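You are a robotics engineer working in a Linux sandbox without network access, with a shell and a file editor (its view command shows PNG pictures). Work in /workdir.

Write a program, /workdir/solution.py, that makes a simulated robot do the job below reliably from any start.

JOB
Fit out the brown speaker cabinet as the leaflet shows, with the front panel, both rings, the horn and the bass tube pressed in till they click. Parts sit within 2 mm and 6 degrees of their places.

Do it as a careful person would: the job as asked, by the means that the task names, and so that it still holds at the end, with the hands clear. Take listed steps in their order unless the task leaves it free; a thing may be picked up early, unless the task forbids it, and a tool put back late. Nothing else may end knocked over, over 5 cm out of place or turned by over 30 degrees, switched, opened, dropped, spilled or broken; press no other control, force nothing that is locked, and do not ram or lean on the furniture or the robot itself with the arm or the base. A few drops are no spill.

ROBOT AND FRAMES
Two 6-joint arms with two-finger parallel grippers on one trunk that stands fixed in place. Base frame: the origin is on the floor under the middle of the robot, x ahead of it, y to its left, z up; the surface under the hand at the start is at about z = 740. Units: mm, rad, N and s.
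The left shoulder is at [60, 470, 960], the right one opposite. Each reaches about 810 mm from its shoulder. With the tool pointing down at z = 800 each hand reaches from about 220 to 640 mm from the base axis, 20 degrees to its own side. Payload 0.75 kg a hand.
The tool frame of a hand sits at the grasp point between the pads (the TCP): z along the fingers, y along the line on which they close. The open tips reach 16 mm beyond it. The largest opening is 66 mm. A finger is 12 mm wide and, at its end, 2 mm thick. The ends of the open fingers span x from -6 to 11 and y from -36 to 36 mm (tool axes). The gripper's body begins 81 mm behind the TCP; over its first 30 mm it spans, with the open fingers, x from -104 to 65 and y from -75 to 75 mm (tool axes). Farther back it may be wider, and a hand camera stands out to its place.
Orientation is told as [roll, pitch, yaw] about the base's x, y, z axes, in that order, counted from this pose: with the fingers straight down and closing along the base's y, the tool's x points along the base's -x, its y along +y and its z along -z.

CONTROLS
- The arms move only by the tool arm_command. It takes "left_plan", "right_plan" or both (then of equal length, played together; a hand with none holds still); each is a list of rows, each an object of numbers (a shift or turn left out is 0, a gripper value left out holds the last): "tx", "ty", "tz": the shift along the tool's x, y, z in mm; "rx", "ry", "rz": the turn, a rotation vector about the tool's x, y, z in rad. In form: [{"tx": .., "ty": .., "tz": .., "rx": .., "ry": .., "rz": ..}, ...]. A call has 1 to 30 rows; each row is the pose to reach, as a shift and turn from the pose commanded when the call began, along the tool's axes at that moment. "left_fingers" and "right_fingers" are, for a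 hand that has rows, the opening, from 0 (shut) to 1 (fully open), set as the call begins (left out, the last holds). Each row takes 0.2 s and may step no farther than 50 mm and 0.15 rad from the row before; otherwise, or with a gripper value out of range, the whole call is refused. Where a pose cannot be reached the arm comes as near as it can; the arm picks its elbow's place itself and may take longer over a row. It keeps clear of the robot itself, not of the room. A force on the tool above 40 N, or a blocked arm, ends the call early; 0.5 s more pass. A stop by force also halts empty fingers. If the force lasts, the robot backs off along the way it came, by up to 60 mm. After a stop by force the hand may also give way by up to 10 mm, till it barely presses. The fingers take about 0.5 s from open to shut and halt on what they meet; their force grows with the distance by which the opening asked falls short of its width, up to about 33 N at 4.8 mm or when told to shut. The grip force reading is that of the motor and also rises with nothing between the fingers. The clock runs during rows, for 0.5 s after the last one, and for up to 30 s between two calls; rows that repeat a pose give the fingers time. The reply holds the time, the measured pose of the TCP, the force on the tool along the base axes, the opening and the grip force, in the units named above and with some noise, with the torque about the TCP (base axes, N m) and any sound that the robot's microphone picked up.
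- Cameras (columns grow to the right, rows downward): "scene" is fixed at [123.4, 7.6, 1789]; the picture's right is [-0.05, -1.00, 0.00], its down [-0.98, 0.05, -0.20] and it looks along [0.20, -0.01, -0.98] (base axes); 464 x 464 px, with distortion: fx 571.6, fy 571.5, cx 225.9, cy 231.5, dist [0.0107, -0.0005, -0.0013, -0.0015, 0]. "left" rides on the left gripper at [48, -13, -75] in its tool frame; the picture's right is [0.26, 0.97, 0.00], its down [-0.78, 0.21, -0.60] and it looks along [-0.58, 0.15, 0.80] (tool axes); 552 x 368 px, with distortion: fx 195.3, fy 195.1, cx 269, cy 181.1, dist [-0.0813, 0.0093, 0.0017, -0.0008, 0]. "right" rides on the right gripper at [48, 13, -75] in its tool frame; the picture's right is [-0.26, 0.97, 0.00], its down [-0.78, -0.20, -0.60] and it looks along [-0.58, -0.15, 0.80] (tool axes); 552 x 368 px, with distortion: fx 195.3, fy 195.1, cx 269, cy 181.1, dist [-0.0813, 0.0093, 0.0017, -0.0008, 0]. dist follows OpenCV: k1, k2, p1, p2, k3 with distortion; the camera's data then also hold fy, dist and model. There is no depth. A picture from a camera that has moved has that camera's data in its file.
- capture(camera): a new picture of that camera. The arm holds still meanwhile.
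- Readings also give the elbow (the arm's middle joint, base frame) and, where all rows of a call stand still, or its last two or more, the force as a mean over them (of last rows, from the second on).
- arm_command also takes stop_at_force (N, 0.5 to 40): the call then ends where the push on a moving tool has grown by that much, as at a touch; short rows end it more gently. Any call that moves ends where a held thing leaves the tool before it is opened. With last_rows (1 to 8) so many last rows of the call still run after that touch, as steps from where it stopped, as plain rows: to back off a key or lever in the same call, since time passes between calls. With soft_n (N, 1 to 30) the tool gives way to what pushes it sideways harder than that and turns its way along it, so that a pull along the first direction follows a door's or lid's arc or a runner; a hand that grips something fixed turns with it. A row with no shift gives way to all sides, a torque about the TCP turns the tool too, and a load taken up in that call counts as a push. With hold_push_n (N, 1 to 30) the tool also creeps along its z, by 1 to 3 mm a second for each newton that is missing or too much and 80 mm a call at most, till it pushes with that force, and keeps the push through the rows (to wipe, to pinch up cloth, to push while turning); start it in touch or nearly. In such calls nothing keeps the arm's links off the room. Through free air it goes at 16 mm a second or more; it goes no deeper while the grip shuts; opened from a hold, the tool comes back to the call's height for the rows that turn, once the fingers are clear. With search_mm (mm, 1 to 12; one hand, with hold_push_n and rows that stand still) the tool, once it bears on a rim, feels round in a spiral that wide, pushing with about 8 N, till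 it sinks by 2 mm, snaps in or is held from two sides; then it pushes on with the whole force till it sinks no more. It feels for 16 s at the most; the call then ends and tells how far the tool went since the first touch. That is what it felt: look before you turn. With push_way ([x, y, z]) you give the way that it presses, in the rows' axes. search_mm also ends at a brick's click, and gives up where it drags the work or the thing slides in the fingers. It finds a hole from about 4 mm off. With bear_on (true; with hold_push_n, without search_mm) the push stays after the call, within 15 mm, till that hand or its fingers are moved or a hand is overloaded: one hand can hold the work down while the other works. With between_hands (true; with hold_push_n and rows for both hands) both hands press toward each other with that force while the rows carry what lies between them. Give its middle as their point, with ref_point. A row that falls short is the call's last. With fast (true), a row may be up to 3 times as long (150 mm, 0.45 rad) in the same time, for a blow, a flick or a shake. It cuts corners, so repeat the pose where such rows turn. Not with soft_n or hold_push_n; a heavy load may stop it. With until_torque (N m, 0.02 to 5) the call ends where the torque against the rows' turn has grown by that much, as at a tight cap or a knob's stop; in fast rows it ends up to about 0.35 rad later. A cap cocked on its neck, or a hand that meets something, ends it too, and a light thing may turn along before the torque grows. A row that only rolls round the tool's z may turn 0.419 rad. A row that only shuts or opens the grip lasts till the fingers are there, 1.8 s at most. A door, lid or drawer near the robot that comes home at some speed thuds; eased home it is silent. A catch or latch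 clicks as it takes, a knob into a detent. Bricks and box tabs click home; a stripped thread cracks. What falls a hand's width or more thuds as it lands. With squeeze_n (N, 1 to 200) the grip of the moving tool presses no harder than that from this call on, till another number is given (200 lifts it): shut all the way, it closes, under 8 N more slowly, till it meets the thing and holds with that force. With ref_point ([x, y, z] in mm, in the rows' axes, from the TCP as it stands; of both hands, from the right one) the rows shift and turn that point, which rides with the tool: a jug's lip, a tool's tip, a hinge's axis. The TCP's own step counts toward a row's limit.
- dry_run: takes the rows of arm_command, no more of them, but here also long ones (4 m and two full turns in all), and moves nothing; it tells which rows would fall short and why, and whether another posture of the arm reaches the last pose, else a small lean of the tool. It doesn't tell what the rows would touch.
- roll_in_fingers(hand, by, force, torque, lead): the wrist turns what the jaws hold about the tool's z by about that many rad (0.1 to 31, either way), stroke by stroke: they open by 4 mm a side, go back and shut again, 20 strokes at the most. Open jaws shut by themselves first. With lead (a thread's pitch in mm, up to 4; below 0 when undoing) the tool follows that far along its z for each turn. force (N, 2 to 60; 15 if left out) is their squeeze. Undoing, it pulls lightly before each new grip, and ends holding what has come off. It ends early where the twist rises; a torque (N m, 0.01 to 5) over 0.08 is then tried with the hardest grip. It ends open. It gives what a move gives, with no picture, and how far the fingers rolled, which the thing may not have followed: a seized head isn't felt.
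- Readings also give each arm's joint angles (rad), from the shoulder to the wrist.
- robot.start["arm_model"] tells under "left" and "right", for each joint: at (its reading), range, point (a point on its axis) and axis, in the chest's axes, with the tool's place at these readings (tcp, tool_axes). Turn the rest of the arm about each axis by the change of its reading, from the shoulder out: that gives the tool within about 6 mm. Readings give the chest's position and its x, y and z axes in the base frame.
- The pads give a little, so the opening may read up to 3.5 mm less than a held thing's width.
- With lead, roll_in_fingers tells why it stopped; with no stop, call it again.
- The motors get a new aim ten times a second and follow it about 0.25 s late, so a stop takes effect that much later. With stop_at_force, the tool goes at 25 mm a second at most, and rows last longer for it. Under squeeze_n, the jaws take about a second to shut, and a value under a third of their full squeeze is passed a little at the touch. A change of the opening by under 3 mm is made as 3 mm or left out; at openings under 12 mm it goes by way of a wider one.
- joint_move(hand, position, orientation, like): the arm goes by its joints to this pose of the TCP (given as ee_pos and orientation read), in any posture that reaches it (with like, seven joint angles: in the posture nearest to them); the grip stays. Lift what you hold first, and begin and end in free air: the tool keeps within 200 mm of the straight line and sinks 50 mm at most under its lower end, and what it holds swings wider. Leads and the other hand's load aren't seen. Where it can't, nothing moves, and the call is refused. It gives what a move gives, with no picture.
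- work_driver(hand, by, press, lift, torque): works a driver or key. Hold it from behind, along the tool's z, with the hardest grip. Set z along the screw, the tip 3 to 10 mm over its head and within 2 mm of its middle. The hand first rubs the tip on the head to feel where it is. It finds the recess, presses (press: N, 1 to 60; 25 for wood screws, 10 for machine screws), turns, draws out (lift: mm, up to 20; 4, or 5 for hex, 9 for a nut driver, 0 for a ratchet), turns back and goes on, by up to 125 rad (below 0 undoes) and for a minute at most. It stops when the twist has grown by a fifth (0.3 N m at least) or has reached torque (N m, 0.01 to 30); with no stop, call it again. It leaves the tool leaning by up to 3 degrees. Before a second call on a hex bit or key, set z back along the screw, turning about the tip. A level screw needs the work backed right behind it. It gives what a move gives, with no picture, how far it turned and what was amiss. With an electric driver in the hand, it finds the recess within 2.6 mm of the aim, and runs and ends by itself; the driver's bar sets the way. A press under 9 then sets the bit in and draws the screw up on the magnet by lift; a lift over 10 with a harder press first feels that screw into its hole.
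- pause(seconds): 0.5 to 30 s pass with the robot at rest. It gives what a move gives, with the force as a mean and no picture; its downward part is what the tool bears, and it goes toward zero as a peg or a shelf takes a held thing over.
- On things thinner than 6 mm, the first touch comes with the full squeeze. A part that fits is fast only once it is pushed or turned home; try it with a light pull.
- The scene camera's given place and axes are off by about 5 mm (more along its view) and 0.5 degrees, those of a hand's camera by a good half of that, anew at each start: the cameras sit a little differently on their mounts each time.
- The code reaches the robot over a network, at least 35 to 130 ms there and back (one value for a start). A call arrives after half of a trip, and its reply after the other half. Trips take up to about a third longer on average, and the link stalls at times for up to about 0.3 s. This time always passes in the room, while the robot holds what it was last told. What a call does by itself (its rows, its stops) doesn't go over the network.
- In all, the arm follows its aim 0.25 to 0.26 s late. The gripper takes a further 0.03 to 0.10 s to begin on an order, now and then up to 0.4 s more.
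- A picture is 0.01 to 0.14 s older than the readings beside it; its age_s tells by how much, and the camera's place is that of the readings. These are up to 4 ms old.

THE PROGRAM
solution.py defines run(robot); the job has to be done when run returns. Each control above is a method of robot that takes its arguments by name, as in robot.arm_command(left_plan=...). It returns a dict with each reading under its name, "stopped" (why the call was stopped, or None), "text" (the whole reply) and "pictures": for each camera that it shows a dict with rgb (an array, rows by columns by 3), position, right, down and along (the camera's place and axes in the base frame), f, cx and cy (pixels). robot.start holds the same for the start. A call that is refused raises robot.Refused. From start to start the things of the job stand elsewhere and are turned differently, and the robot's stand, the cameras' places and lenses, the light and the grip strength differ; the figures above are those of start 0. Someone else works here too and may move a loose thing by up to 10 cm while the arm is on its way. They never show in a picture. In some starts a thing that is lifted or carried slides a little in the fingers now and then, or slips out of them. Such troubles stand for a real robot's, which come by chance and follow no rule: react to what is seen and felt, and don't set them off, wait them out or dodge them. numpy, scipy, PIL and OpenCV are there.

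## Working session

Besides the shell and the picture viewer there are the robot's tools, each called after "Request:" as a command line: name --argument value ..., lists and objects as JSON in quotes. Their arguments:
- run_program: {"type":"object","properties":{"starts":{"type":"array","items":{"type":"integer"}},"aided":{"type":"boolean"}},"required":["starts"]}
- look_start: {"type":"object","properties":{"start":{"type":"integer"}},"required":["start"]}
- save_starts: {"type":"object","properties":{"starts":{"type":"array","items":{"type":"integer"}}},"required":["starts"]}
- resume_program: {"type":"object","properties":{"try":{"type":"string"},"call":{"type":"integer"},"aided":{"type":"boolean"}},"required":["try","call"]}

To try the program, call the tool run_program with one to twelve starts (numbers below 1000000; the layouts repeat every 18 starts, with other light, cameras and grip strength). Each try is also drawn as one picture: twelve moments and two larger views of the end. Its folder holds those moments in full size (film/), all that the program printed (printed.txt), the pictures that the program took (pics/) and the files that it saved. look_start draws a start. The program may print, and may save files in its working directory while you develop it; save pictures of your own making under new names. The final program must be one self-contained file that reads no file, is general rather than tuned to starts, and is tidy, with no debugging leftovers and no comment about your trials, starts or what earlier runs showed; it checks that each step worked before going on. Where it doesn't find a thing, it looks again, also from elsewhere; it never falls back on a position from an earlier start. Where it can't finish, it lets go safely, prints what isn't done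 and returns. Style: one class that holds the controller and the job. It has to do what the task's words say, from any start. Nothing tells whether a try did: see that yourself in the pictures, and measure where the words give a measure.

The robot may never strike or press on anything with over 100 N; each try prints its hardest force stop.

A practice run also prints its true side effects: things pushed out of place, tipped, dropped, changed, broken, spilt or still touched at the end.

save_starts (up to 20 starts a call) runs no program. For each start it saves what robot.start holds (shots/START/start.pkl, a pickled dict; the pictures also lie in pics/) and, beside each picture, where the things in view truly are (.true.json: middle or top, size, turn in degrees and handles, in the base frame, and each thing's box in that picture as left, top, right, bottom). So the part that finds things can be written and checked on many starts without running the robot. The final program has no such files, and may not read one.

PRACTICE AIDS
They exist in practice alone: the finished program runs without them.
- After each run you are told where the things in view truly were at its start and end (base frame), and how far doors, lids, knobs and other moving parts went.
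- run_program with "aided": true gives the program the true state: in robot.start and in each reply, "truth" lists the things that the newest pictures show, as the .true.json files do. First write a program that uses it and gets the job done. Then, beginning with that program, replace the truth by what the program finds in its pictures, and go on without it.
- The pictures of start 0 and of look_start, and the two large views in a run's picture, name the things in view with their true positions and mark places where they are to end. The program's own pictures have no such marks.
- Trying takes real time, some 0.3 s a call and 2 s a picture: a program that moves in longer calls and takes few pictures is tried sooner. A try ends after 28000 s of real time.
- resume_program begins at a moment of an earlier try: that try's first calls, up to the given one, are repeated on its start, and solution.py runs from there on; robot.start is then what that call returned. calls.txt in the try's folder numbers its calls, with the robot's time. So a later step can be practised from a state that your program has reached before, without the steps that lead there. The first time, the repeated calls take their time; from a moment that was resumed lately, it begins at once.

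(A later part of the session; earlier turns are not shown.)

Request:
run_program --starts '[37,38,39,40,41,42,43,44,45,46,47,48]' --aided true

```text
start 37: the simulator could not run this start; take another

start 38: the program ran to its end; ended at 1480 s after 693 calls; force stops 0; side effects: none; picture: runs/036_start38/film.png
truly, at the start (base frame, mm): brown speaker cabinet middle [401.0, -48.0, 771.0], turned -91.0 degrees; green crossover board middle [348.0, 176.0, 751.0], turned -110.0 degrees; foam block middle [361.0, 248.0, 758.0], turned 1.0 degrees; cabinet brace middle [459.0, 137.0, 768.0], turned -101.0 degrees; cabinet brace middle [506.0, 128.0, 768.0], turned -101.0 degrees; woofer middle [281.0, -343.0, 756.0], turned -43.0 degrees; woofer middle [500.0, -309.0, 756.0], turned 167.0 degrees; tweeter middle [333.0, -252.0, 752.0], turned -8.0 degrees; grey front panel middle [416.0, -151.0, 748.0], turned -82.0 degrees; silver trim ring middle [299.0, 86.0, 745.0], turned -78.0 degrees; silver trim ring middle [391.0, 53.0, 745.0], turned -92.0 degrees; red tweeter horn middle [465.0, 42.0, 747.0], turned 95.0 degrees; black bass tube middle [464.0, 276.0, 754.0], turned -49.0 degrees; brace stand middle [483.0, 132.0, 748.0], turned -101.0 degrees; black heat sink middle [375.0, 345.0, 758.0], turned -82.0 degrees; speaker leaflet middle [622.0, -64.0, 887.0], turned -93.0 degrees
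truly, at the end (base frame, mm): brown speaker cabinet middle [402.0, -45.0, 771.0], turned -92.0 degrees; woofer middle [272.0, -316.0, 761.0], turned -20.0 degrees; woofer middle [365.0, -44.0, 804.0], turned 137.0 degrees; tweeter middle [415.0, -46.0, 812.0], turned 5.0 degrees; grey front panel middle [402.0, -45.0, 804.0], turned -92.0 degrees; silver trim ring middle [299.0, 86.0, 745.0], turned -78.0 degrees; black keypad middle [418.0, -595.0, 783.0], turned -90.0 degrees; red front cover middle [445.0, -595.0, 780.0], turned -90.0 degrees; phone holder middle [445.0, -595.0, 762.0], turned -90.0 degrees; speaker leaflet middle [622.0, -64.0, 887.0], turned -93.0 degrees; grey parts rest middle [430.0, -700.0, 746.0], turned -90.0 degrees; corroded phone board middle [456.0, -490.0, 755.0], turned -90.0 degrees; blue board rest middle [455.0, -490.0, 746.0], turned -90.0 degrees; orange scrap tray middle [445.0, -400.0, 751.0], turned -90.0 degrees; phone leaflet middle [631.0, -595.0, 887.0], turned -90.0 degrees
 woofer has slipped out of the fingers.
 436   746s STATE again real 1735 cpu 136
 443   761s   seek woofer 3 False
 443   761s   seek woofer 0 False
 453   786s   seek woofer 4 False
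 466   828s   seek woofer 4 False
 478   860s   seek woofer 4 False
 478   860s   seek woofer 0 False
 486   882s   seek woofer 4 False
 498   918s   seek woofer 4 False
Trying again: the woofer can't be found.
 498   918s STATE again real 1953 cpu 150
 508   950s   seek woofer 3 False
 508   950s   seek woofer 0 False
 518   975s   seek woofer 4 False
 531  1017s   seek woofer 4 False
 543  1050s   seek woofer 4 False
 543  1050s   seek woofer 0 False
 551  1072s   seek woofer 4 False
 563  1107s   seek woofer 4 False
Trying again: the woofer can't be found.
 563  1107s STATE again real 2163 cpu 164
 573  1138s   seek woofer 3 False
 573  1138s   seek woofer 0 False
 583  1163s   seek woofer 4 False
 596  1204s   seek woofer 4 False
 608  1237s   seek woofer 4 False
 608  1237s   seek woofer 0 False
 616  1260s   seek woofer 4 False
 628  1295s   seek woofer 4 False
Trying again: the woofer can't be found.
 628  1295s STATE again real 2369 cpu 179
 638  1326s   seek woofer 3 False
 638  1326s   seek woofer 0 False
 648  1350s   seek woofer 4 False
 661  1393s   seek woofer 4 False
 673  1424s   seek woofer 4 False
 673  1424s   seek woofer 0 False
 681  1445s   seek woofer 4 False
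 693  1480s   seek woofer 4 False
Traceback (most recent call last):
  File "/workdir/dev/harness.py", line 89, in run
    try: d.work()
         ~~~~~~^^
  File "/workdir/dev/harness.py", line 71, in work
    s.save(f'{s.done} {STEPS[s.done][0]}'); s.fit_part(*STEPS[s.done]); s.done+=1
                                            ~~~~~~~~~~^^^^^^^^^^^^^^^^
  File "/workdir/dev/job.py", line 1619, in fit_part
    if self.keep_trying(6, self.carry_once, name, frame((u, 0, z))):
       ~~~~~~~~~~~~~~~~^^^^^^^^^^^^^^^^^^^^^^^^^^^^^^^^^^^^^^^^^^^^
  File "/workdir/dev/job.py", line 1592, in keep_trying
    return action(*arguments)
  File "/workdir/dev/harness.py", line 67, in carry_once
    s.again=s.done+1; return super().carry_once(*a)
                             ~~~~~~~~~~~~~~~~~~^^^^
  File "/workdir/dev/job.py", line 1604, in carry_once
    self.find_again(part, part.pose)
    ~~~~~~~~~~~~~~~^^^^^^^^^^^^^^^^^
  File "/workdir/dev/job.py", line 1251, in find_again
    raise Trouble(f"the {item.name} can't be found")
job.Trouble: the woofer can't be found
 693  1480s pictures 165 real 2552 cpu 193

start 39: the program ran to its end; ended at 622 s after 376 calls; force stops 0; side effects: sp foam is still touched; picture: runs/036_start39/film.png
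truly, at the start (base frame, mm): brown speaker cabinet middle [427.0, -9.0, 771.0], turned -91.0 degrees; green crossover board middle [363.0, 205.0, 751.0], turned -172.0 degrees; foam block middle [299.0, 267.0, 758.0], turned -96.0 degrees; cabinet brace middle [485.0, 229.0, 768.0], turned -82.0 degrees; cabinet brace middle [532.0, 236.0, 768.0], turned -82.0 degrees; woofer middle [380.0, -250.0, 756.0], turned 68.0 degrees; woofer middle [495.0, -265.0, 756.0], turned 95.0 degrees; tweeter middle [289.0, -254.0, 752.0], turned -166.0 degrees; grey front panel middle [395.0, -135.0, 748.0], turned -78.0 degrees; silver trim ring middle [295.0, 81.0, 745.0], turned -98.0 degrees; silver trim ring middle [390.0, 122.0, 745.0], turned -101.0 degrees; red tweeter horn middle [468.0, 134.0, 747.0], turned -111.0 degrees; black bass tube middle [295.0, 178.0, 754.0], turned 102.0 degrees; orange scrap tray middle [445.0, -350.0, 751.0], turned -90.0 degrees; speaker leaflet middle [631.0, 30.0, 887.0], turned -90.0 degrees; black heat sink middle [375.0, 395.0, 758.0], turned -82.0 degrees
truly, at the end (base frame, mm): brown speaker cabinet middle [446.0, 39.0, 771.0], turned -78.0 degrees; green crossover board middle [363.0, 205.0, 751.0], turned -172.0 degrees; foam block middle [511.0, 58.0, 847.0], turned -81.0 degrees; cabinet brace middle [382.0, 26.0, 771.0], turned -77.0 degrees; cabinet brace middle [481.0, 47.0, 771.0], turned 102.0 degrees; woofer middle [380.0, -250.0, 756.0], turned 68.0 degrees; woofer middle [495.0, -265.0, 756.0], turned 95.0 degrees; tweeter middle [289.0, -254.0, 752.0], turned -166.0 degrees; grey front panel middle [395.0, -135.0, 748.0], turned -78.0 degrees; silver trim ring middle [295.0, 81.0, 745.0], turned -98.0 degrees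; silver trim ring middle [390.0, 122.0, 745.0], turned -101.0 degrees; red tweeter horn middle [468.0, 134.0, 747.0], turned -111.0 degrees; black bass tube middle [295.0, 178.0, 754.0], turned 102.0 degrees; speaker leaflet middle [631.0, 30.0, 887.0], turned -90.0 degrees; brace stand middle [508.0, 232.0, 748.0], turned -82.0 degrees; black keypad middle [418.0, -545.0, 783.0], turned -90.0 degrees
 366   607s   sight cabinet FAIL q0.28 n39 [0.0 0.0 0.0][0.0 0.0 0.0] T[438.0 33.0 776.0] y-79.0 t8 z[740.0, 813.0]
 366   607s   load  q0.95 q0.93 [0.4 0.0 0.3][0.1 -0.5 0.3] w28.8 T[507.0 48.0 790.0] y-82.0 t58 z[760.0, 820.0]
 369   612s   lower left 24.9 calls 3 miss [-12.4 -9.1 -24.9][1.0 0.2 -1.7] F [0.0 -2.4 2.7]
 370   613s   lined up 45 [-11.2 -4.3 -25.3][0.8 -0.3 -1.3] F [-3.7 2.8 1.3]
 373   616s   lower left 24.0 calls 3 miss [-9.0 -3.7 -24.0][0.8 -0.1 -1.1] F [2.8 0.4 4.8]
Trying again: the foam catches on its way in.
 374   618s plan foam 11.8 left w38 tilt 24 drop 11 seat (1s)
 376   621s   sight cabinet  q0.61 n302 [9.4 10.2 -2.5][-0.6 0.1 4.1] T[446.0 39.0 771.0] y-78.0 t0 z[740.0, 802.0]
 376   621s   load  q0.39 q0.41 [0.5 -0.0 0.3][0.8 -1.0 0.7] w28.8 T[511.0 58.0 847.0] y-81.0 t61 z[817.0, 877.0]
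Traceback (most recent call last):
  File "/workdir/dev/harness.py", line 89, in run
    try: d.work()
         ~~~~~~^^
  File "/workdir/dev/harness.py", line 71, in work
    s.save(f'{s.done} {STEPS[s.done][0]}'); s.fit_part(*STEPS[s.done]); s.done+=1
                                            ~~~~~~~~~~^^^^^^^^^^^^^^^^
  File "/workdir/dev/job.py", line 1619, in fit_part
    if self.keep_trying(6, self.carry_once, name, frame((u, 0, z))):
       ~~~~~~~~~~~~~~~~^^^^^^^^^^^^^^^^^^^^^^^^^^^^^^^^^^^^^^^^^^^^
  File "/workdir/dev/job.py", line 1592, in keep_trying
    return action(*arguments)
  File "/workdir/dev/harness.py", line 67, in carry_once
    s.again=s.done+1; return super().carry_once(*a)
                             ~~~~~~~~~~~~~~~~~~^^^^
  File "/workdir/dev/job.py", line 1612, in carry_once
    self.fit(part, plan.put)
    ~~~~~~~~^^^^^^^^^^^^^^^^
  File "/workdir/dev/job.py", line 1567, in fit
    self.insert(part, put, seat)
    ~~~~~~~~~~~^^^^^^^^^^^^^^^^^
  File "/workdir/dev/job.py", line 1535, in insert
    self.overlook(arm, self.over(arm, seat, clear + 32)[0])
    ~~~~~~~~~~~~~^^^^^^^^^^^^^^^^^^^^^^^^^^^^^^^^^^^^^^^^^^
  File "/workdir/dev/job.py", line 1514, in overlook
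    self.sight_load(arm, self.spot(arm, self.cabinet, 5))
    ~~~~~~~~~~~~~~~^^^^^^^^^^^^^^^^^^^^^^^^^^^^^^^^^^^^^^
  File "/workdir/dev/harness.py", line 39, in sight_load
    try: super().sight_load(arm,view)
         ~~~~~~~~~~~~~~~~~~^^^^^^^^^^
  File "/workdir/dev/job.py", line 1297, in sight_load
    raise Trouble(f"the {part.name} isn't seen in the fingers")
job.Trouble: the foam isn't seen in the fingers
 376   621s pictures 58 real 1575 cpu 141

start 40: the program ran to its end; ended at 1224 s after 724 calls; force stops 0; side effects: sp port is still touched; picture: runs/036_start40/film.png
truly, at the start (base frame, mm): brown speaker cabinet middle [408.0, -143.0, 771.0], turned -93.0 degrees; green crossover board middle [298.0, 31.0, 751.0], turned -49.0 degrees; foam block middle [535.0, 155.0, 758.0], turned -144.0 degrees; cabinet brace middle [477.0, 61.0, 768.0], turned -99.0 degrees; cabinet brace middle [524.0, 53.0, 768.0], turned -99.0 degrees; woofer middle [293.0, -350.0, 756.0], turned 70.0 degrees; woofer middle [519.0, -353.0, 756.0], turned -142.0 degrees; tweeter middle [326.0, -419.0, 752.0], turned 106.0 degrees; grey front panel middle [429.0, -266.0, 748.0], turned -88.0 degrees; silver trim ring middle [322.0, -45.0, 745.0], turned -94.0 degrees; silver trim ring middle [421.0, -33.0, 745.0], turned 65.0 degrees; red tweeter horn middle [518.0, -40.0, 747.0], turned 96.0 degrees; black bass tube middle [395.0, 80.0, 754.0], turned -109.0 degrees; brace stand middle [500.0, 57.0, 748.0], turned -99.0 degrees; black heat sink middle [375.0, 245.0, 758.0], turned -82.0 degrees; red fuse middle [310.0, 295.0, 756.0], turned -90.0 degrees
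truly, at the end (base frame, mm): brown speaker cabinet middle [411.0, -139.0, 771.0], turned -92.0 degrees; cabinet brace middle [345.0, -137.0, 771.0], turned -92.0 degrees; woofer middle [374.0, -138.0, 804.0], turned 78.0 degrees; woofer middle [476.0, -141.0, 804.0], turned 18.0 degrees; tweeter middle [424.0, -140.0, 812.0], turned 143.0 degrees; grey front panel middle [411.0, -139.0, 804.0], turned -92.0 degrees; silver trim ring middle [374.0, -138.0, 817.0], turned -170.0 degrees; silver trim ring middle [475.0, -142.0, 817.0], turned -14.0 degrees; red tweeter horn middle [425.0, -140.0, 819.0], turned -71.0 degrees; black bass tube middle [332.0, -144.0, 867.0], turned 40.0 degrees; black keypad middle [418.0, -695.0, 783.0], turned -90.0 degrees; red front cover middle [445.0, -695.0, 780.0], turned -90.0 degrees; corroded phone board middle [456.0, -590.0, 755.0], turned -90.0 degrees; speaker leaflet middle [631.0, -120.0, 887.0], turned -90.0 degrees; brace stand middle [501.0, 58.0, 748.0], turned -99.0 degrees; small phone screen middle [467.0, -695.0, 782.0], turned -90.0 degrees
 tilt 42 drop 5 seat (1s)
 718  1211s   load  q0.20 q0.37 [-5.8 -0.2 0.2][-0.2 -18.3 0.2] w30.8 T[330.0 -142.0 862.0] y40.0 t24 z[835.0, 889.0]
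Trying again: the tube isn't seen in the fingers.
 718  1211s plan tube 8.7 left w32 tilt 42 drop 5 seat (1s)
 720  1215s   load  q0.18 q0.38 [-6.7 -0.2 1.3][-0.1 -19.3 0.1] w30.8 T[329.0 -144.0 864.0] y40.0 t24 z[838.0, 891.0]
Trying again: the tube isn't seen in the fingers.
 720  1215s plan tube 8.7 left w32 tilt 42 drop 5 seat (1s)
 722  1220s   load  q0.18 q0.38 [-5.9 -0.2 0.1][-0.2 -18.6 0.2] w30.8 T[333.0 -144.0 866.0] y40.0 t25 z[840.0, 893.0]
Trying again: the tube isn't seen in the fingers.
 722  1220s plan tube 8.7 left w32 tilt 42 drop 5 seat (1s)
 724  1224s   load  q0.18 q0.37 [-6.1 -0.2 0.4][-0.1 -18.6 0.1] w30.8 T[332.0 -144.0 867.0] y40.0 t25 z[840.0, 894.0]
Traceback (most recent call last):
  File "/workdir/dev/harness.py", line 89, in run
    try: d.work()
         ~~~~~~^^
  File "/workdir/dev/harness.py", line 71, in work
    s.save(f'{s.done} {STEPS[s.done][0]}'); s.fit_part(*STEPS[s.done]); s.done+=1
                                            ~~~~~~~~~~^^^^^^^^^^^^^^^^
  File "/workdir/dev/job.py", line 1619, in fit_part
    if self.keep_trying(6, self.carry_once, name, frame((u, 0, z))):
       ~~~~~~~~~~~~~~~~^^^^^^^^^^^^^^^^^^^^^^^^^^^^^^^^^^^^^^^^^^^^
  File "/workdir/dev/job.py", line 1592, in keep_trying
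    return action(*arguments)
  File "/workdir/dev/harness.py", line 67, in carry_once
    s.again=s.done+1; return super().carry_once(*a)
                             ~~~~~~~~~~~~~~~~~~^^^^
  File "/workdir/dev/job.py", line 1612, in carry_once
    self.fit(part, plan.put)
    ~~~~~~~~^^^^^^^^^^^^^^^^
  File "/workdir/dev/job.py", line 1567, in fit
    self.insert(part, put, seat)
    ~~~~~~~~~~~^^^^^^^^^^^^^^^^^
  File "/workdir/dev/job.py", line 1535, in insert
    self.overlook(arm, self.over(arm, seat, clear + 32)[0])
    ~~~~~~~~~~~~~^^^^^^^^^^^^^^^^^^^^^^^^^^^^^^^^^^^^^^^^^^
  File "/workdir/dev/job.py", line 1514, in overlook
    self.sight_load(arm, self.spot(arm, self.cabinet, 5))
    ~~~~~~~~~~~~~~~^^^^^^^^^^^^^^^^^^^^^^^^^^^^^^^^^^^^^^
  File "/workdir/dev/harness.py", line 39, in sight_load
    try: super().sight_load(arm,view)
         ~~~~~~~~~~~~~~~~~~^^^^^^^^^^
  File "/workdir/dev/job.py", line 1297, in sight_load
    raise Trouble(f"the {part.name} isn't seen in the fingers")
job.Trouble: the tube isn't seen in the fingers
 724  1224s pictures 121 real 2440 cpu 170

start 41: the program did not end by itself; ended at 154 s after 60 calls; force stops 0; side effects: none; picture: runs/036_start41/film.png
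truly, at the start (base frame, mm): brown speaker cabinet middle [520.0, -61.0, 771.0], turned -95.0 degrees; green crossover board middle [431.0, 137.0, 751.0], turned -65.0 degrees; foam block middle [496.0, 159.0, 758.0], turned 84.0 degrees; cabinet brace middle [559.0, 180.0, 768.0], turned -84.0 degrees; cabinet brace middle [607.0, 185.0, 768.0], turned -84.0 degrees; woofer middle [482.0, -297.0, 756.0], turned 69.0 degrees; woofer middle [583.0, -282.0, 756.0], turned 60.0 degrees; tweeter middle [403.0, -277.0, 752.0], turned 99.0 degrees; grey front panel middle [535.0, -192.0, 748.0], turned -92.0 degrees; silver trim ring middle [402.0, 49.0, 745.0], turned -15.0 degrees; silver trim ring middle [487.0, 63.0, 745.0], turned -91.0 degrees; red tweeter horn middle [572.0, 45.0, 747.0], turned 48.0 degrees; black bass tube middle [395.0, 274.0, 754.0], turned -135.0 degrees; red fuse middle [410.0, 395.0, 756.0], turned -90.0 degrees; orange scrap tray middle [545.0, -400.0, 751.0], turned -90.0 degrees; brace stand middle [583.0, 182.0, 748.0], turned -84.0 degrees
truly, at the end (base frame, mm): brown speaker cabinet middle [520.0, -61.0, 771.0], turned -95.0 degrees; green crossover board middle [431.0, 137.0, 751.0], turned -65.0 degrees; foam block middle [496.0, 159.0, 758.0], turned 84.0 degrees; cabinet brace middle [559.0, 180.0, 768.0], turned -84.0 degrees; cabinet brace middle [607.0, 185.0, 768.0], turned -84.0 degrees; woofer middle [482.0, -297.0, 756.0], turned 69.0 degrees; woofer middle [583.0, -282.0, 756.0], turned 60.0 degrees; tweeter middle [403.0, -277.0, 752.0], turned 99.0 degrees; grey front panel middle [535.0, -192.0, 748.0], turned -92.0 degrees; silver trim ring middle [402.0, 49.0, 745.0], turned -15.0 degrees; silver trim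 ring middle [487.0, 63.0, 745.0], turned -91.0 degrees; red tweeter horn middle [572.0, 45.0, 747.0], turned 48.0 degrees; black bass tube middle [395.0, 274.0, 754.0], turned -135.0 degrees; brace stand middle [583.0, 182.0, 748.0], turned -84.0 degrees; black keypad middle [518.0, -595.0, 783.0], turned -90.0 degrees; black heat sink middle [475.0, 345.0, 758.0], turned -82.0 degrees
  22    52s calibrated right [514.2 -66.3 740.0] [662.0 -12.0 740.0]
  52   130s calibrated left [514.2 -66.3 740.0] [662.0 -12.0 740.0]

start 42: the simulator could not run this start; take another

start 43: the simulator could not run this start; take another

start 44: the simulator could not run this start; take another

start 45: the program ran to its end; ended at 1252 s after 785 calls; force stops 0; side effects: none; picture: runs/036_start45/film.png
truly, at the start (base frame, mm): brown speaker cabinet middle [471.0, -146.0, 771.0], turned -93.0 degrees; green crossover board middle [374.0, 33.0, 751.0], turned 144.0 degrees; foam block middle [423.0, 181.0, 758.0], turned -137.0 degrees; cabinet brace middle [522.0, 57.0, 768.0], turned -101.0 degrees; cabinet brace middle [569.0, 47.0, 768.0], turned -101.0 degrees; woofer middle [354.0, -347.0, 756.0], turned 136.0 degrees; woofer middle [497.0, -400.0, 756.0], turned 12.0 degrees; tweeter middle [450.0, -321.0, 752.0], turned -94.0 degrees; grey front panel middle [470.0, -257.0, 748.0], turned -90.0 degrees; silver trim ring middle [370.0, -46.0, 745.0], turned -87.0 degrees; silver trim ring middle [467.0, -32.0, 745.0], turned -87.0 degrees; red tweeter horn middle [539.0, -32.0, 747.0], turned -70.0 degrees; black bass tube middle [448.0, 57.0, 754.0], turned 123.0 degrees; black heat sink middle [425.0, 245.0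, 758.0], turned -82.0 degrees; brace stand middle [545.0, 52.0, 748.0], turned -101.0 degrees; red fuse middle [360.0, 295.0, 756.0], turned -90.0 degrees
truly, at the end (base frame, mm): brown speaker cabinet middle [421.0, -134.0, 771.0], turned -94.0 degrees; woofer middle [485.0, -138.0, 804.0], turned 157.0 degrees; woofer middle [383.0, -132.0, 804.0], turned 46.0 degrees; tweeter middle [435.0, -135.0, 812.0], turned -73.0 degrees; grey front panel middle [421.0, -134.0, 804.0], turned -94.0 degrees; silver trim ring middle [384.0, -132.0, 817.0], turned -146.0 degrees; silver trim ring middle [485.0, -138.0, 817.0], turned -121.0 degrees; red tweeter horn middle [435.0, -135.0, 819.0], turned -66.0 degrees; black bass tube middle [335.0, -129.0, 798.0], turned 57.0 degrees; black keypad middle [468.0, -695.0, 783.0], turned -90.0 degrees; red front cover middle [495.0, -695.0, 780.0], turned -90.0 degrees; corroded phone board middle [506.0, -590.0, 755.0], turned -90.0 degrees; small phone screen middle [517.0, -695.0, 782.0], turned -90.0 degrees; blue board rest middle [505.0, -590.0, 746.0], turned -90.0 degrees; phone holder middle [495.0, -695.0, 762.0], turned -90.0 degrees; orange scrap tray middle [495.0, -500.0, 751.0], turned -90.0 degrees
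 tilt 6 drop 0 seat (0s)
 667  1063s   lower left -1.8 calls 3 miss [0.9 0.3 1.8][-0.1 -0.1 -0.1] F [-5.8 -4.6 1.6]
 668  1064s   shut w57.5 26.1
 670  1066s   load  q0.59 q0.62 [-0.7 0.0 -0.6][0.8 -0.8 -0.1] w57.5 T[467.0 -33.0 769.0] y-88.0 t0 z[764.0, 774.0]
 672  1071s   load SLID q0.53 q0.61 [-0.6 0.1 -1.1][0.6 1.3 -0.1] w57.5 T[483.0 -139.0 854.0] y-120.0 t1 z[849.0, 860.0]
 679  1079s   load  q0.55 q0.58 [-0.2 0.0 0.6][0.3 -1.5 -0.1] w57.5 T[484.0 -139.0 833.0] y-121.0 t3 z[826.0, 840.0]
 690  1091s   load  q0.56 q0.57 [0.0 0.0 0.4][-0.8 -1.0 0.1] w57.5 T[485.0 -139.0 833.0] y-121.0 t2 z[827.0, 840.0]
 700  1102s   load  q0.55 q0.56 [-0.1 -0.0 0.4][0.8 -1.5 -0.1] w57.5 T[484.0 -137.0 832.0] y-121.0 t1 z[827.0, 837.0]
 703  1106s   lined up 30 [-0.0 0.5 -0.6][0.6 -0.7 -0.2] F [-3.1 -2.1 0.9]
 708  1112s   lower left 1.3 calls 5 miss [-1.6 -0.7 -1.3][-0.2 0.1 -0.0] F [0.2 -0.6 11.7]
[711]  heard: snap
 712  1118s   press True [-0.8 -0.5 -0.5][-0.3 -0.5 0.3] [0.7 1.7 12.2]z829.1 [1.0 1.5 16.5]z829.0 [3.9 4.0 22.8]z828.5 [1.9 1.9 -0.2]z828.7
 715  1121s   seated q0.58 n134 q0.61 [0.3 -0.3 0.4][0.0 -0.1 0.0] T[486.0 -138.0 817.0] y-121.0 t0 z[812.0, 822.0]
 715  1121s STATE 11 tube real 2367 cpu 159
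 715  1121s plan tube 15.2 left w32 tilt 42 drop 7 seat (3s)
 731  1158s   lower left 0.2 calls 3 miss [0.9 0.1 -0.2][-0.1 -0.3 0.1] F [-6.2 3.2 1.5]
 732  1160s   shut w29.8 26.0
 734  1162s   load  q0.81 q0.81 [0.2 -0.0 -0.3][0.1 -0.3 0.1] w29.8 T[449.0 58.0 775.0] y123.0 t84 z[758.0, 793.0]
 737  1172s   load  q0.82 q0.82 [0.4 -0.1 -0.3][0.2 -0.2 0.2] w29.8 T[333.0 -129.0 865.0] y57.0 t1 z[842.0, 887.0]
 741  1176s   load  q0.75 q0.77 [-0.2 -0.2 -1.0][0.3 -1.5 0.3] w29.8 T[334.0 -129.0 844.0] y57.0 t0 z[821.0, 866.0]
 746  1183s   lined up 8 [-0.4 -0.3 -0.4][-0.1 0.2 -0.2] F [-0.2 -0.4 1.7]
 756  1194s   lower left 0.0 calls 10 miss [0.6 -0.8 -0.0][-0.2 0.0 0.4] F [-0.7 2.4 1.0]
 759  1197s   seated q0.81 n113 q0.81 [0.2 -0.6 0.3][0.1 0.1 0.0] T[335.0 -129.0 799.0] y57.0 t0 z[777.0, 821.0]
 759  1197s   push
 776  1234s   lower left 2.8 calls 4 miss [-1.3 -1.0 -2.8][-0.5 0.1 0.0] F [-1.3 -4.5 11.7]
[779]  heard: snap
 780  1240s   press True [-1.1 -1.5 -0.7][-0.9 0.5 0.1] [-0.4 -0.2 10.1]z836.8 [1.4 -0.1 17.4]z836.7 [-0.6 -0.4 19.6]z835.9 [-0.6 -2.1 -0.2]z836.2
 783  1243s   seated q0.77 n113 q0.76 [0.3 -0.1 0.4][-0.1 0.1 -0.0] T[335.0 -129.0 798.0] y57.0 t0 z[776.0, 820.0]
 783  1243s STATE end real 2522 cpu 166
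 785  1252s pictures 125 real 2527 cpu 166

start 46: the simulator could not run this start; take another

start 47: the program ran to its end; ended at 773 s after 382 calls; force stops 0; side effects: sp brace1 is still touched; picture: runs/036_start47/film.png
truly, at the start (base frame, mm): brown speaker cabinet middle [438.0, -215.0, 771.0], turned -92.0 degrees; green crossover board middle [360.0, 26.0, 751.0], turned 94.0 degrees; foam block middle [395.0, 125.0, 758.0], turned -8.0 degrees; cabinet brace middle [451.0, 40.0, 768.0], turned -81.0 degrees; cabinet brace middle [499.0, 47.0, 768.0], turned -81.0 degrees; woofer middle [363.0, -466.0, 756.0], turned 146.0 degrees; woofer middle [539.0, -434.0, 756.0], turned 66.0 degrees; tweeter middle [655.0, -427.0, 752.0], turned 79.0 degrees; grey front panel middle [497.0, -343.0, 748.0], turned -91.0 degrees; silver trim ring middle [343.0, -113.0, 745.0], turned -94.0 degrees; silver trim ring middle [440.0, -117.0, 745.0], turned 105.0 degrees; red tweeter horn middle [556.0, -127.0, 747.0], turned 59.0 degrees; black bass tube middle [539.0, 163.0, 754.0], turned -177.0 degrees; black heat sink middle [425.0, 195.0, 758.0], turned -82.0 degrees; brace stand middle [475.0, 44.0, 748.0], turned -81.0 degrees; red fuse middle [360.0, 245.0, 756.0], turned -90.0 degrees
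truly, at the end (base frame, mm): brown speaker cabinet middle [415.0, -183.0, 772.0], turned -95.0 degrees; green crossover board middle [360.0, 26.0, 751.0], turned 94.0 degrees; foam block middle [395.0, 125.0, 758.0], turned -8.0 degrees; cabinet brace middle [481.0, -188.0, 772.0], turned -95.0 degrees; cabinet brace middle [384.0, -177.0, 808.0], turned -96.0 degrees; woofer middle [363.0, -466.0, 756.0], turned 146.0 degrees; woofer middle [539.0, -434.0, 756.0], turned 66.0 degrees; tweeter middle [655.0, -427.0, 752.0], turned 79.0 degrees; grey front panel middle [497.0, -343.0, 748.0], turned -91.0 degrees; silver trim ring middle [344.0, -109.0, 745.0], turned -93.0 degrees; silver trim ring middle [440.0, -117.0, 745.0], turned 105.0 degrees; red tweeter horn middle [556.0, -127.0, 747.0], turned 59.0 degrees; black bass tube middle [539.0, 163.0, 754.0], turned -177.0 degrees; brace stand middle [464.0, 41.0, 748.0], turned -80.0 degrees; speaker leaflet middle [674.0, -79.0, 887.0], turned -90.0 degrees; black heat sink middle [425.0, 195.0, 758.0], turned -82.0 degrees
.0] y-94.0 t0 z[740.0, 802.0]
 323   704s   load SLID q0.39 q0.77 [-5.2 0.5 2.7][-1.4 -6.6 0.6] w4.9 T[377.0 -186.0 865.0] y-94.0 t30 z[830.0, 900.0]
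 329   711s   load SLID q0.45 q0.65 [-1.7 -0.2 1.4][-0.2 -0.5 1.8] w4.9 T[376.0 -180.0 842.0] y-94.0 t23 z[809.0, 875.0]
 336   719s   load SLID q0.63 q0.74 [-5.1 -0.3 0.2][0.1 -2.0 -0.1] w4.9 T[376.0 -180.0 847.0] y-92.0 t24 z[814.0, 881.0]
 340   724s   lined up 16 [-0.5 -0.4 0.1][0.5 -0.3 -0.1] F [-2.8 -3.6 0.4]
 351   736s   lower left 18.5 calls 11 miss [-4.3 2.1 -18.5][0.1 0.8 0.3] F [-1.3 -3.4 14.4]
Trying again: the brace catches on its way in.
 354   742s plan brace 1.0 right w6 tilt 0 drop 0 seat (0s)
 356   744s   sight cabinet  q0.78 n529 [2.5 6.5 -0.1][0.3 -0.3 -0.4] T[415.0 -183.0 771.0] y-95.0 t0 z[740.0, 802.0]
 356   744s   load SLID q0.33 q0.68 [-4.0 -0.7 0.1][0.6 -1.1 1.2] w4.9 T[376.0 -177.0 876.0] y-92.0 t39 z[839.0, 912.0]
 361   749s   load SLID q0.48 q0.88 [-1.2 0.4 1.4][5.2 2.5 2.6] w4.9 T[379.0 -172.0 854.0] y-92.0 t39 z[817.0, 891.0]
 369   758s   load SLID q0.36 q0.93 [-3.7 -0.3 0.9][-0.1 -4.0 -1.6] w4.9 T[382.0 -176.0 855.0] y-94.0 t42 z[818.0, 892.0]
 372   762s   lined up 15 [-0.2 0.3 0.1][0.4 -0.0 0.3] F [-3.3 -3.9 -0.9]
 382   773s   lower left 14.7 calls 10 miss [-2.1 1.6 -14.7][0.3 0.4 -0.1] F [-2.3 -5.3 11.2]
Traceback (most recent call last):
  File "/workdir/dev/harness.py", line 89, in run
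    try: d.work()
         ~~~~~~^^
  File "/workdir/dev/harness.py", line 71, in work
    s.save(f'{s.done} {STEPS[s.done][0]}'); s.fit_part(*STEPS[s.done]); s.done+=1
                                            ~~~~~~~~~~^^^^^^^^^^^^^^^^
  File "/workdir/dev/job.py", line 1619, in fit_part
    if self.keep_trying(6, self.carry_once, name, frame((u, 0, z))):
       ~~~~~~~~~~~~~~~~^^^^^^^^^^^^^^^^^^^^^^^^^^^^^^^^^^^^^^^^^^^^
  File "/workdir/dev/job.py", line 1592, in keep_trying
    return action(*arguments)
  File "/workdir/dev/harness.py", line 67, in carry_once
    s.again=s.done+1; return super().carry_once(*a)
                             ~~~~~~~~~~~~~~~~~~^^^^
  File "/workdir/dev/job.py", line 1612, in carry_once
    self.fit(part, plan.put)
    ~~~~~~~~^^^^^^^^^^^^^^^^
  File "/workdir/dev/job.py", line 1567, in fit
    self.insert(part, put, seat)
    ~~~~~~~~~~~^^^^^^^^^^^^^^^^^
  File "/workdir/dev/job.py", line 1539, in insert
    raise Trouble(f"the {part.name} catches on its way in")
job.Trouble: the brace catches on its way in
 382   773s pictures 69 real 1604 cpu 135

start 48: the program ran to its end; ended at 621 s after 318 calls; force stops 0; side effects: none; picture: runs/036_start48/film.png
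truly, at the start (base frame, mm): brown speaker cabinet middle [481.0, -108.0, 771.0], turned -88.0 degrees; green crossover board middle [402.0, 191.0, 751.0], turned -170.0 degrees; foam block middle [467.0, 162.0, 758.0], turned 171.0 degrees; cabinet brace middle [547.0, 88.0, 768.0], turned -87.0 degrees; cabinet brace middle [595.0, 91.0, 768.0], turned -87.0 degrees; woofer middle [457.0, -327.0, 756.0], turned -6.0 degrees; woofer middle [546.0, -290.0, 756.0], turned -149.0 degrees; tweeter middle [648.0, -357.0, 752.0], turned -68.0 degrees; grey front panel middle [518.0, -205.0, 748.0], turned -92.0 degrees; silver trim ring middle [391.0, -12.0, 745.0], turned -1.0 degrees; silver trim ring middle [489.0, 4.0, 745.0], turned -65.0 degrees; red tweeter horn middle [570.0, -14.0, 747.0], turned -77.0 degrees; black bass tube middle [407.0, 72.0, 754.0], turned -3.0 degrees; brace stand middle [571.0, 89.0, 748.0], turned -87.0 degrees; black heat sink middle [475.0, 295.0, 758.0], turned -82.0 degrees; red fuse middle [410.0, 345.0, 756.0], turned -90.0 degrees
truly, at the end (base frame, mm): brown speaker cabinet middle [480.0, -106.0, 771.0], turned -89.0 degrees; green crossover board middle [402.0, 191.0, 751.0], turned -170.0 degrees; foam block middle [547.0, -104.0, 766.0], turned -89.0 degrees; cabinet brace middle [414.0, -107.0, 771.0], turned -89.0 degrees; cabinet brace middle [516.0, -106.0, 771.0], turned -89.0 degrees; woofer middle [457.0, -327.0, 756.0], turned -6.0 degrees; woofer middle [546.0, -290.0, 756.0], turned -149.0 degrees; tweeter middle [648.0, -357.0, 752.0], turned -68.0 degrees; grey front panel middle [518.0, -205.0, 748.0], turned -92.0 degrees; silver trim ring middle [391.0, -12.0, 745.0], turned -1.0 degrees; silver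 trim ring middle [489.0, 4.0, 745.0], turned -65.0 degrees; red tweeter horn middle [570.0, -14.0, 747.0], turned -77.0 degrees; black bass tube middle [407.0, 72.0, 754.0], turned -3.0 degrees; speaker leaflet middle [723.0, -79.0, 887.0], turned -93.0 degrees; brace stand middle [571.0, 89.0, 748.0], turned -87.0 degrees; orange scrap tray middle [545.0, -450.0, 751.0], turned -90.0 degrees

 295   581s   load  q0.65 q0.67 [0.5 0.1 0.7][-0.3 0.8 -0.4] w29.3 T[461.0 57.0 777.0] y-150.0 t0 z[759.0, 796.0]
 300   600s   load  q0.65 q0.68 [2.7 -0.1 1.0][0.2 4.4 0.2] w29.3 T[555.0 -103.0 858.0] y-88.0 t1 z[839.0, 876.0]
 312   614s   sight cabinet  q0.72 n401 [0.5 -0.8 1.1][-0.2 -0.1 -0.0] T[481.0 -106.0 771.0] y-88.0 t0 z[740.0, 802.0]
 312   614s   load  q0.77 q0.83 [2.4 -0.1 0.1][-0.1 3.1 0.4] w29.3 T[552.0 -103.0 785.0] y-89.0 t1 z[766.0, 804.0]
 315   617s   lined up 14 [-0.2 0.5 0.7][0.0 -0.0 0.2] F [-0.3 -0.2 1.1]
 315   617s   lower left -0.7 calls 0 miss [-0.2 0.5 0.7][0.0 -0.0 0.2] F [-0.3 -0.2 1.1]
 318   621s   sight cabinet  q0.67 n582 [-1.3 -0.4 -1.1][-0.1 0.4 -0.0] T[480.0 -106.0 771.0] y-89.0 t0 z[740.0, 802.0]
 318   621s   seated q0.96 n83 q0.95 [-5.3 -0.1 0.1][0.0 -0.7 -0.9] T[547.0 -104.0 766.0] y-89.0 t0 z[748.0, 784.0]
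Trying again: the foam isn't home.
 318   621s STATE again real 1540 cpu 140
 318   621s plan foam inf (0s)
Trying again: no way is found to bring the foam to its place.
 318   621s STATE again real 1540 cpu 141
 318   621s plan foam inf (0s)
Trying again: no way is found to bring the foam to its place.
 318   621s STATE again real 1540 cpu 141
 318   621s plan foam inf (0s)
Trying again: no way is found to bring the foam to its place.
 318   621s STATE again real 1540 cpu 141
 318   621s plan foam inf (0s)
Trying again: no way is found to bring the foam to its place.
 318   621s STATE again real 1540 cpu 141
 318   621s plan foam inf (0s)
Traceback (most recent call last):
  File "/workdir/dev/harness.py", line 89, in run
    try: d.work()
         ~~~~~~^^
  File "/workdir/dev/harness.py", line 71, in work
    s.save(f'{s.done} {STEPS[s.done][0]}'); s.fit_part(*STEPS[s.done]); s.done+=1
                                            ~~~~~~~~~~^^^^^^^^^^^^^^^^
  File "/workdir/dev/job.py", line 1619, in fit_part
    if self.keep_trying(6, self.carry_once, name, frame((u, 0, z))):
       ~~~~~~~~~~~~~~~~^^^^^^^^^^^^^^^^^^^^^^^^^^^^^^^^^^^^^^^^^^^^
  File "/workdir/dev/job.py", line 1592, in keep_trying
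    return action(*arguments)
  File "/workdir/dev/harness.py", line 67, in carry_once
    s.again=s.done+1; return super().carry_once(*a)
                             ~~~~~~~~~~~~~~~~~~^^^^
  File "/workdir/dev/job.py", line 1608, in carry_once
    raise Trouble(f"no way is found to bring the {name} to its place")
job.Trouble: no way is found to bring the foam to its place
 318   621s pictures 57 real 1540 cpu 141
```

```bash
cd /workdir; free -m; ls -d runs/036*; for s in 37 41 42 43 44 46; do echo == $s; tail -2 runs/036_start$s/printed.txt 2>/dev/null| cut -c1-200; done; cat /sys/fs/cgroup/memory.events /sys/fs/cgroup/memory.peak /sys/fs/cgroup/memory.max 2>/dev/null; dmesg 2>/dev/null | tail -5; df -h /workdir | tail -1; grep -h "STATE 0" runs/036*/printed.txt
```

```text
               total        used        free      shared  buff/cache   available
Mem:            3984         356        2916          13         939        3628
Swap:              0           0           0
runs/036_start37
runs/036_start38
runs/036_start39
runs/036_start40
runs/036_start41
runs/036_start42
runs/036_start43
runs/036_start44
runs/036_start45
runs/036_start46
runs/036_start47
runs/036_start48
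== 37
  22    58s calibrated right [412.6 -166.4 740.0] [549.7 -59.2 740.0]
  52   133s calibrated left [412.6 -166.4 740.0] [549.7 -59.2 740.0]
== 41
  22    52s calibrated right [514.2 -66.3 740.0] [662.0 -12.0 740.0]
  52   130s calibrated left [514.2 -66.3 740.0] [662.0 -12.0 740.0]
== 42
  20    50s calibrated right [492.6 -149.2 740.0] [654.9 -83.8 740.0]
  49   125s calibrated left [492.6 -149.2 740.0] [654.9 -83.8 740.0]
== 43
  52   135s calibrated left [460.8 -38.8 740.0] [612.6 32.0 740.0]
  60   163s   seek panel 6 [428.4 -140.6 -5.0]
== 44
  56   142s   seek foam 6 [350.7 225.5 119.9]
  56   142s   seek board 6 [373.6 58.6 -136.2]
== 46
  22    54s calibrated right [423.6 -104.8 740.0] [569.1 -74.1 740.0]
  49   129s calibrated left [423.6 -104.8 740.0] [569.1 -74.1 740.0]
/dev/vda        252G  4.8G   77G   6% /
  58   200s STATE 0 brace real 906 cpu 115
  59   167s STATE 0 brace real 825 cpu 113
  62   239s STATE 0 brace real 911 cpu 113
  74   213s STATE 0 brace real 925 cpu 120
  96   353s STATE 0 brace real 944 cpu 121
  62   183s STATE 0 brace real 908 cpu 123
```

```bash
cd /workdir; cut -c1-175 runs/036_start47/printed.txt | head -90
```

```text
Trying again: the right camera's views of the cabinet don't agree.
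  43   128s calibrated right [414.8 -201.3 740.0] [612.3 -79.4 740.0]
Trying again: the left camera's views of the cabinet don't agree.
  90   324s calibrated left [414.2 -201.2 740.0] [612.3 -79.4 740.0]
  96   353s   seek panel 5 [499.6 -346.2 -0.5]
  96   353s   seek rack 5 [478.0 41.2 8.4]
  96   353s   seek foam 5 [398.5 122.1 81.7]
  96   353s   seek board 5 [363.1 24.2 -176.4]
  96   353s   seek woofer 5 [365.5 -469.0 -16.9]
  96   353s   seek woofer 5 [541.6 -436.4 12.8]
  96   353s   seek ring 5 [345.8 -115.7 6.1]
  96   353s   seek ring 5 [443.5 -119.6 -6.3]
  96   353s   seek horn 5 [560.4 -129.2 -32.7]
  96   353s   seek tweeter 5 [657.7 -430.6 -18.6]
  96   353s   seek tube 5 [543.1 138.5 91.9]
  96   353s edge 294.8383081225991
  96   353s STATE 0 brace real 944 cpu 121
  96   353s plan brace 4.5 right w6 tilt 24 drop 0 seat (0s)
  96   353s plan brace 8.6 left w6 tilt 12 drop 0 relay [326.8 -28.0] (1s)
 102   404s   sight brace  q0.83 n159 [1.8 1.2 -0.6][0.5 0.1 -0.1] T[451.0 40.0 768.0] y-81.0 t0 z[745.0, 792.0]
 109   414s   lower left -0.3 calls 3 miss [2.9 2.4 0.3][0.3 -0.1 -0.2] F [1.8 1.4 1.5]
 110   415s   shut w4.9 31.7
 112   417s   load SLID q0.70 q0.86 [-0.2 0.5 -0.6][-0.7 -0.6 -0.3] w4.9 T[449.0 38.0 788.0] y-81.0 t1 z[764.0, 811.0]
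 114   422s   load  q0.83 q0.83 [0.0 -0.1 0.2][0.1 -0.1 0.3] w4.9 T[475.0 -204.0 860.0] y-94.0 t0 z[836.0, 884.0]
 118   427s   load  q0.82 q0.83 [0.1 -0.1 -0.1][0.1 0.5 0.2] w4.9 T[477.0 -204.0 836.0] y-94.0 t0 z[812.0, 860.0]
 121   431s   lined up 6 [-0.4 0.4 -0.4][0.0 0.2 -0.0] F [1.4 -1.1 1.1]
 135   447s   lower left 0.2 calls 14 miss [-0.5 -0.0 -0.2][-0.1 0.1 -0.1] F [0.8 0.2 1.3]
 138   450s   seated q0.91 n52 q0.89 [0.4 -0.0 0.0][0.1 0.1 -0.7] T[478.0 -204.0 771.0] y-94.0 t0 z[748.0, 795.0]
 138   450s STATE 1 brace real 1053 cpu 125
 138   450s plan brace 8.6 left w6 tilt 12 drop 0 relay [318.8 -36.0] (1s)
 144   473s   sight brace  q0.69 n84 [-10.3 -6.2 -1.0][0.2 -0.6 0.4] T[493.0 47.0 769.0] y-81.0 t7 z[745.0, 792.0]
 146   475s   sight brace  q0.45 n152 [-0.2 2.6 0.3][-0.2 0.2 0.5] T[493.0 47.0 769.0] y-81.0 t7 z[745.0, 792.0]
 149   479s   lower left -1.2 calls 1 miss [2.3 -1.8 1.2][-0.5 -0.7 -0.3] F [-5.0 4.5 1.2]
 150   480s   shut w4.9 32.5
 152   482s   load SLID q0.53 q0.80 [1.3 -0.2 5.5][1.4 0.6 0.4] w4.9 T[488.0 47.0 790.0] y-80.0 t1 z[766.0, 814.0]
 154   487s   load  q0.81 q0.87 [-0.4 0.0 -2.5][-0.1 -0.8 -0.2] w4.9 T[316.0 -35.0 820.0] y-89.0 t2 z[796.0, 844.0]
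 159   494s   lower left 0.6 calls 2 miss [-0.0 -0.6 -0.6][-0.1 -0.4 0.1] F [-1.2 1.0 2.0]
 162   497s   sight brace  q0.87 n117 [0.1 0.9 -1.4][-0.3 0.1 0.3] T[316.0 -32.0 763.0] y-89.0 t0 z[740.0, 787.0]
 162   497s STATE again real 1122 cpu 127
 162   497s plan brace 1.8 right w6 tilt 0 drop 0 seat (0s)
 168   520s   sight brace  q0.90 n112 [1.1 1.2 0.6][0.6 0.1 0.9] T[316.0 -32.0 763.0] y-89.0 t0 z[740.0, 787.0]
 178   531s   lower left -0.3 calls 4 miss [-0.5 0.8 0.3][0.0 -0.0 0.1] F [0.0 -1.0 1.5]
 179   532s   shut w5.3 31.7
 181   534s   load SLID q0.75 q0.89 [-0.2 0.4 -0.6][-0.9 -0.2 0.3] w5.3 T[317.0 -31.0 790.0] y-89.0 t1 z[766.0, 813.0]
 183   539s   load  q0.76 q0.79 [-0.2 -0.1 2.9][0.3 0.3 -0.8] w5.3 T[376.0 -197.0 862.0] y-94.0 t1 z[838.0, 885.0]
 187   544s   load  q0.69 q0.74 [0.1 0.0 3.0][0.2 0.7 -0.9] w5.3 T[376.0 -197.0 838.0] y-94.0 t1 z[814.0, 862.0]
 190   547s   lined up 6 [0.1 0.1 -0.3][0.5 0.1 0.0] F [0.5 1.1 0.9]
 203   561s   lower left 7.7 calls 13 miss [-1.2 -1.0 -7.7][-0.1 0.3 0.0] F [-2.2 -5.2 16.7]
Trying again: the brace catches on its way in.
 206   567s plan brace 1.0 right w6 tilt 0 drop 0 seat (0s)
 208   569s   load SLID q0.68 q0.85 [0.8 0.1 1.6][1.4 -2.0 -1.0] w4.9 T[377.0 -199.0 856.0] y-93.0 t2 z[831.0, 880.0]
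 214   576s   load SLID q0.76 q0.85 [-0.2 -0.3 5.2][-0.5 0.5 0.4] w4.9 T[377.0 -195.0 831.0] y-95.0 t2 z[807.0, 856.0]
 220   583s   load  q0.74 q0.75 [-0.1 -0.2 1.3][-0.2 0.2 0.2] w4.9 T[377.0 -197.0 839.0] y-94.0 t1 z[815.0, 863.0]
 231   595s   load  q0.78 q0.81 [-0.2 -0.1 2.3][-0.2 0.3 -0.2] w4.9 T[376.0 -198.0 839.0] y-94.0 t1 z[815.0, 863.0]
 236   602s   lined up 27 [-0.7 -0.4 1.3][0.5 0.2 0.0] F [-2.2 -3.5 0.6]
 247   613s   lower left 7.0 calls 11 miss [-1.4 -1.4 -7.0][-0.6 0.2 -0.1] F [-3.2 -2.4 17.5]
Trying again: the brace catches on its way in.
 250   619s plan brace 1.0 right w6 tilt 0 drop 0 seat (0s)
 252   621s   load  q0.84 q0.84 [0.2 -0.1 2.5][-0.3 0.7 -0.0] w4.9 T[374.0 -198.0 859.0] y-94.0 t1 z[835.0, 883.0]
 256   625s   load  q0.82 q0.86 [0.2 -0.2 3.1][-0.3 0.8 0.1] w4.9 T[376.0 -196.0 839.0] y-94.0 t1 z[815.0, 863.0]
 259   629s   lined up 6 [-0.4 -0.2 0.0][-0.1 0.3 -0.3] F [-1.0 -1.0 -0.2]
 271   643s   lower left 7.0 calls 12 miss [-1.2 -0.3 -7.0][-0.1 0.3 -0.0] F [-2.9 -2.1 15.7]
Trying again: the brace catches on its way in.
 274   648s plan brace 1.0 right w6 tilt 0 drop 0 seat (0s)
 276   650s   load  q0.79 q0.83 [0.5 0.4 -0.2][0.3 -0.5 0.3] w4.9 T[375.0 -197.0 854.0] y-94.0 t0 z[830.0, 878.0]
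 280   655s   load SLID q0.76 q0.85 [-0.2 -0.2 7.0][-0.0 -0.1 0.5] w4.9 T[377.0 -197.0 832.0] y-94.0 t1 z[808.0, 856.0]
 289   665s   load SLID q0.69 q0.76 [-0.2 -0.4 0.9][0.5 -0.1 -0.1] w4.9 T[376.0 -196.0 839.0] y-94.0 t2 z[815.0, 863.0]
 298   674s   load  q0.76 q0.78 [-0.2 -0.1 1.7][-0.1 0.2 -0.1] w4.9 T[376.0 -197.0 839.0] y-94.0 t2 z[815.0, 864.0]
 308   685s   load  q0.79 q0.80 [-0.4 -0.1 1.8][-0.3 -0.1 0.1] w4.9 T[376.0 -197.0 839.0] y-94.0 t1 z[815.0, 863.0]
 311   689s   lined up 34 [0.3 0.2 0.0][0.3 0.2 0.0] F [-4.2 -2.6 0.7]
 319   698s   lower left 28.9 calls 8 miss [-3.8 2.0 -28.9][-0.3 0.5 0.1] F [-1.6 -5.3 16.1]
Trying again: the brace catches on its way in.
 321   701s plan brace 1.0 right w6 tilt 0 drop 0 seat (0s)
 323   704s   sight cabinet  q0.74 n803 [0.6 9.5 -0.3][0.1 -0.1 -0.6] T[412.0 -190.0 771.0] y-94.0 t0 z[740.0, 802.0]
 323   704s   load SLID q0.39 q0.77 [-5.2 0.5 2.7][-1.4 -6.6 0.6] w4.9 T[377.0 -186.0 865.0] y-94.0 t30 z[830.0, 900.0]
 329   711s   load SLID q0.45 q0.65 [-1.7 -0.2 1.4][-0.2 -0.5 1.8] w4.9 T[376.0 -180.0 842.0] y-94.0 t23 z[809.0, 875.0]
 336   719s   load SLID q0.63 q0.74 [-5.1 -0.3 0.2][0.1 -2.0 -0.1] w4.9 T[376.0 -180.0 847.0] y-92.0 t24 z[814.0, 881.0]
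 340   724s   lined up 16 [-0.5 -0.4 0.1][0.5 -0.3 -0.1] F [-2.8 -3.6 0.4]
 351   736s   lower left 18.5 calls 11 miss [-4.3 2.1 -18.5][0.1 0.8 0.3] F [-1.3 -3.4 14.4]
Trying again: the brace catches on its way in.
 354   742s plan brace 1.0 right w6 tilt 0 drop 0 seat (0s)
 356   744s   sight cabinet  q0.78 n529 [2.5 6.5 -0.1][0.3 -0.3 -0.4] T[415.0 -183.0 771.0] y-95.0 t0 z[740.0, 802.0]
 356   744s   load SLID q0.33 q0.68 [-4.0 -0.7 0.1][0.6 -1.1 1.2] w4.9 T[376.0 -177.0 876.0] y-92.0 t39 z[839.0, 912.0]
 361   749s   load SLID q0.48 q0.88 [-1.2 0.4 1.4][5.2 2.5 2.6] w4.9 T[379.0 -172.0 854.0] y-92.0 t39 z[817.0, 891.0]
 369   758s   load SLID q0.36 q0.93 [-3.7 -0.3 0.9][-0.1 -4.0 -1.6] w4.9 T[382.0 -176.0 855.0] y-94.0 t42 z[818.0, 892.0]
 372   762s   lined up 15 [-0.2 0.3 0.1][0.4 -0.0 0.3] F [-3.3 -3.9 -0.9]
 382   773s   lower left 14.7 calls 10 miss [-2.1 1.6 -14.7][0.3 0.4 -0.1] F [-2.3 -5.3 11.2]
Traceback (most recent call last):
  File "/workdir/dev/harness.py", line 89, in run
    try: d.work()
```

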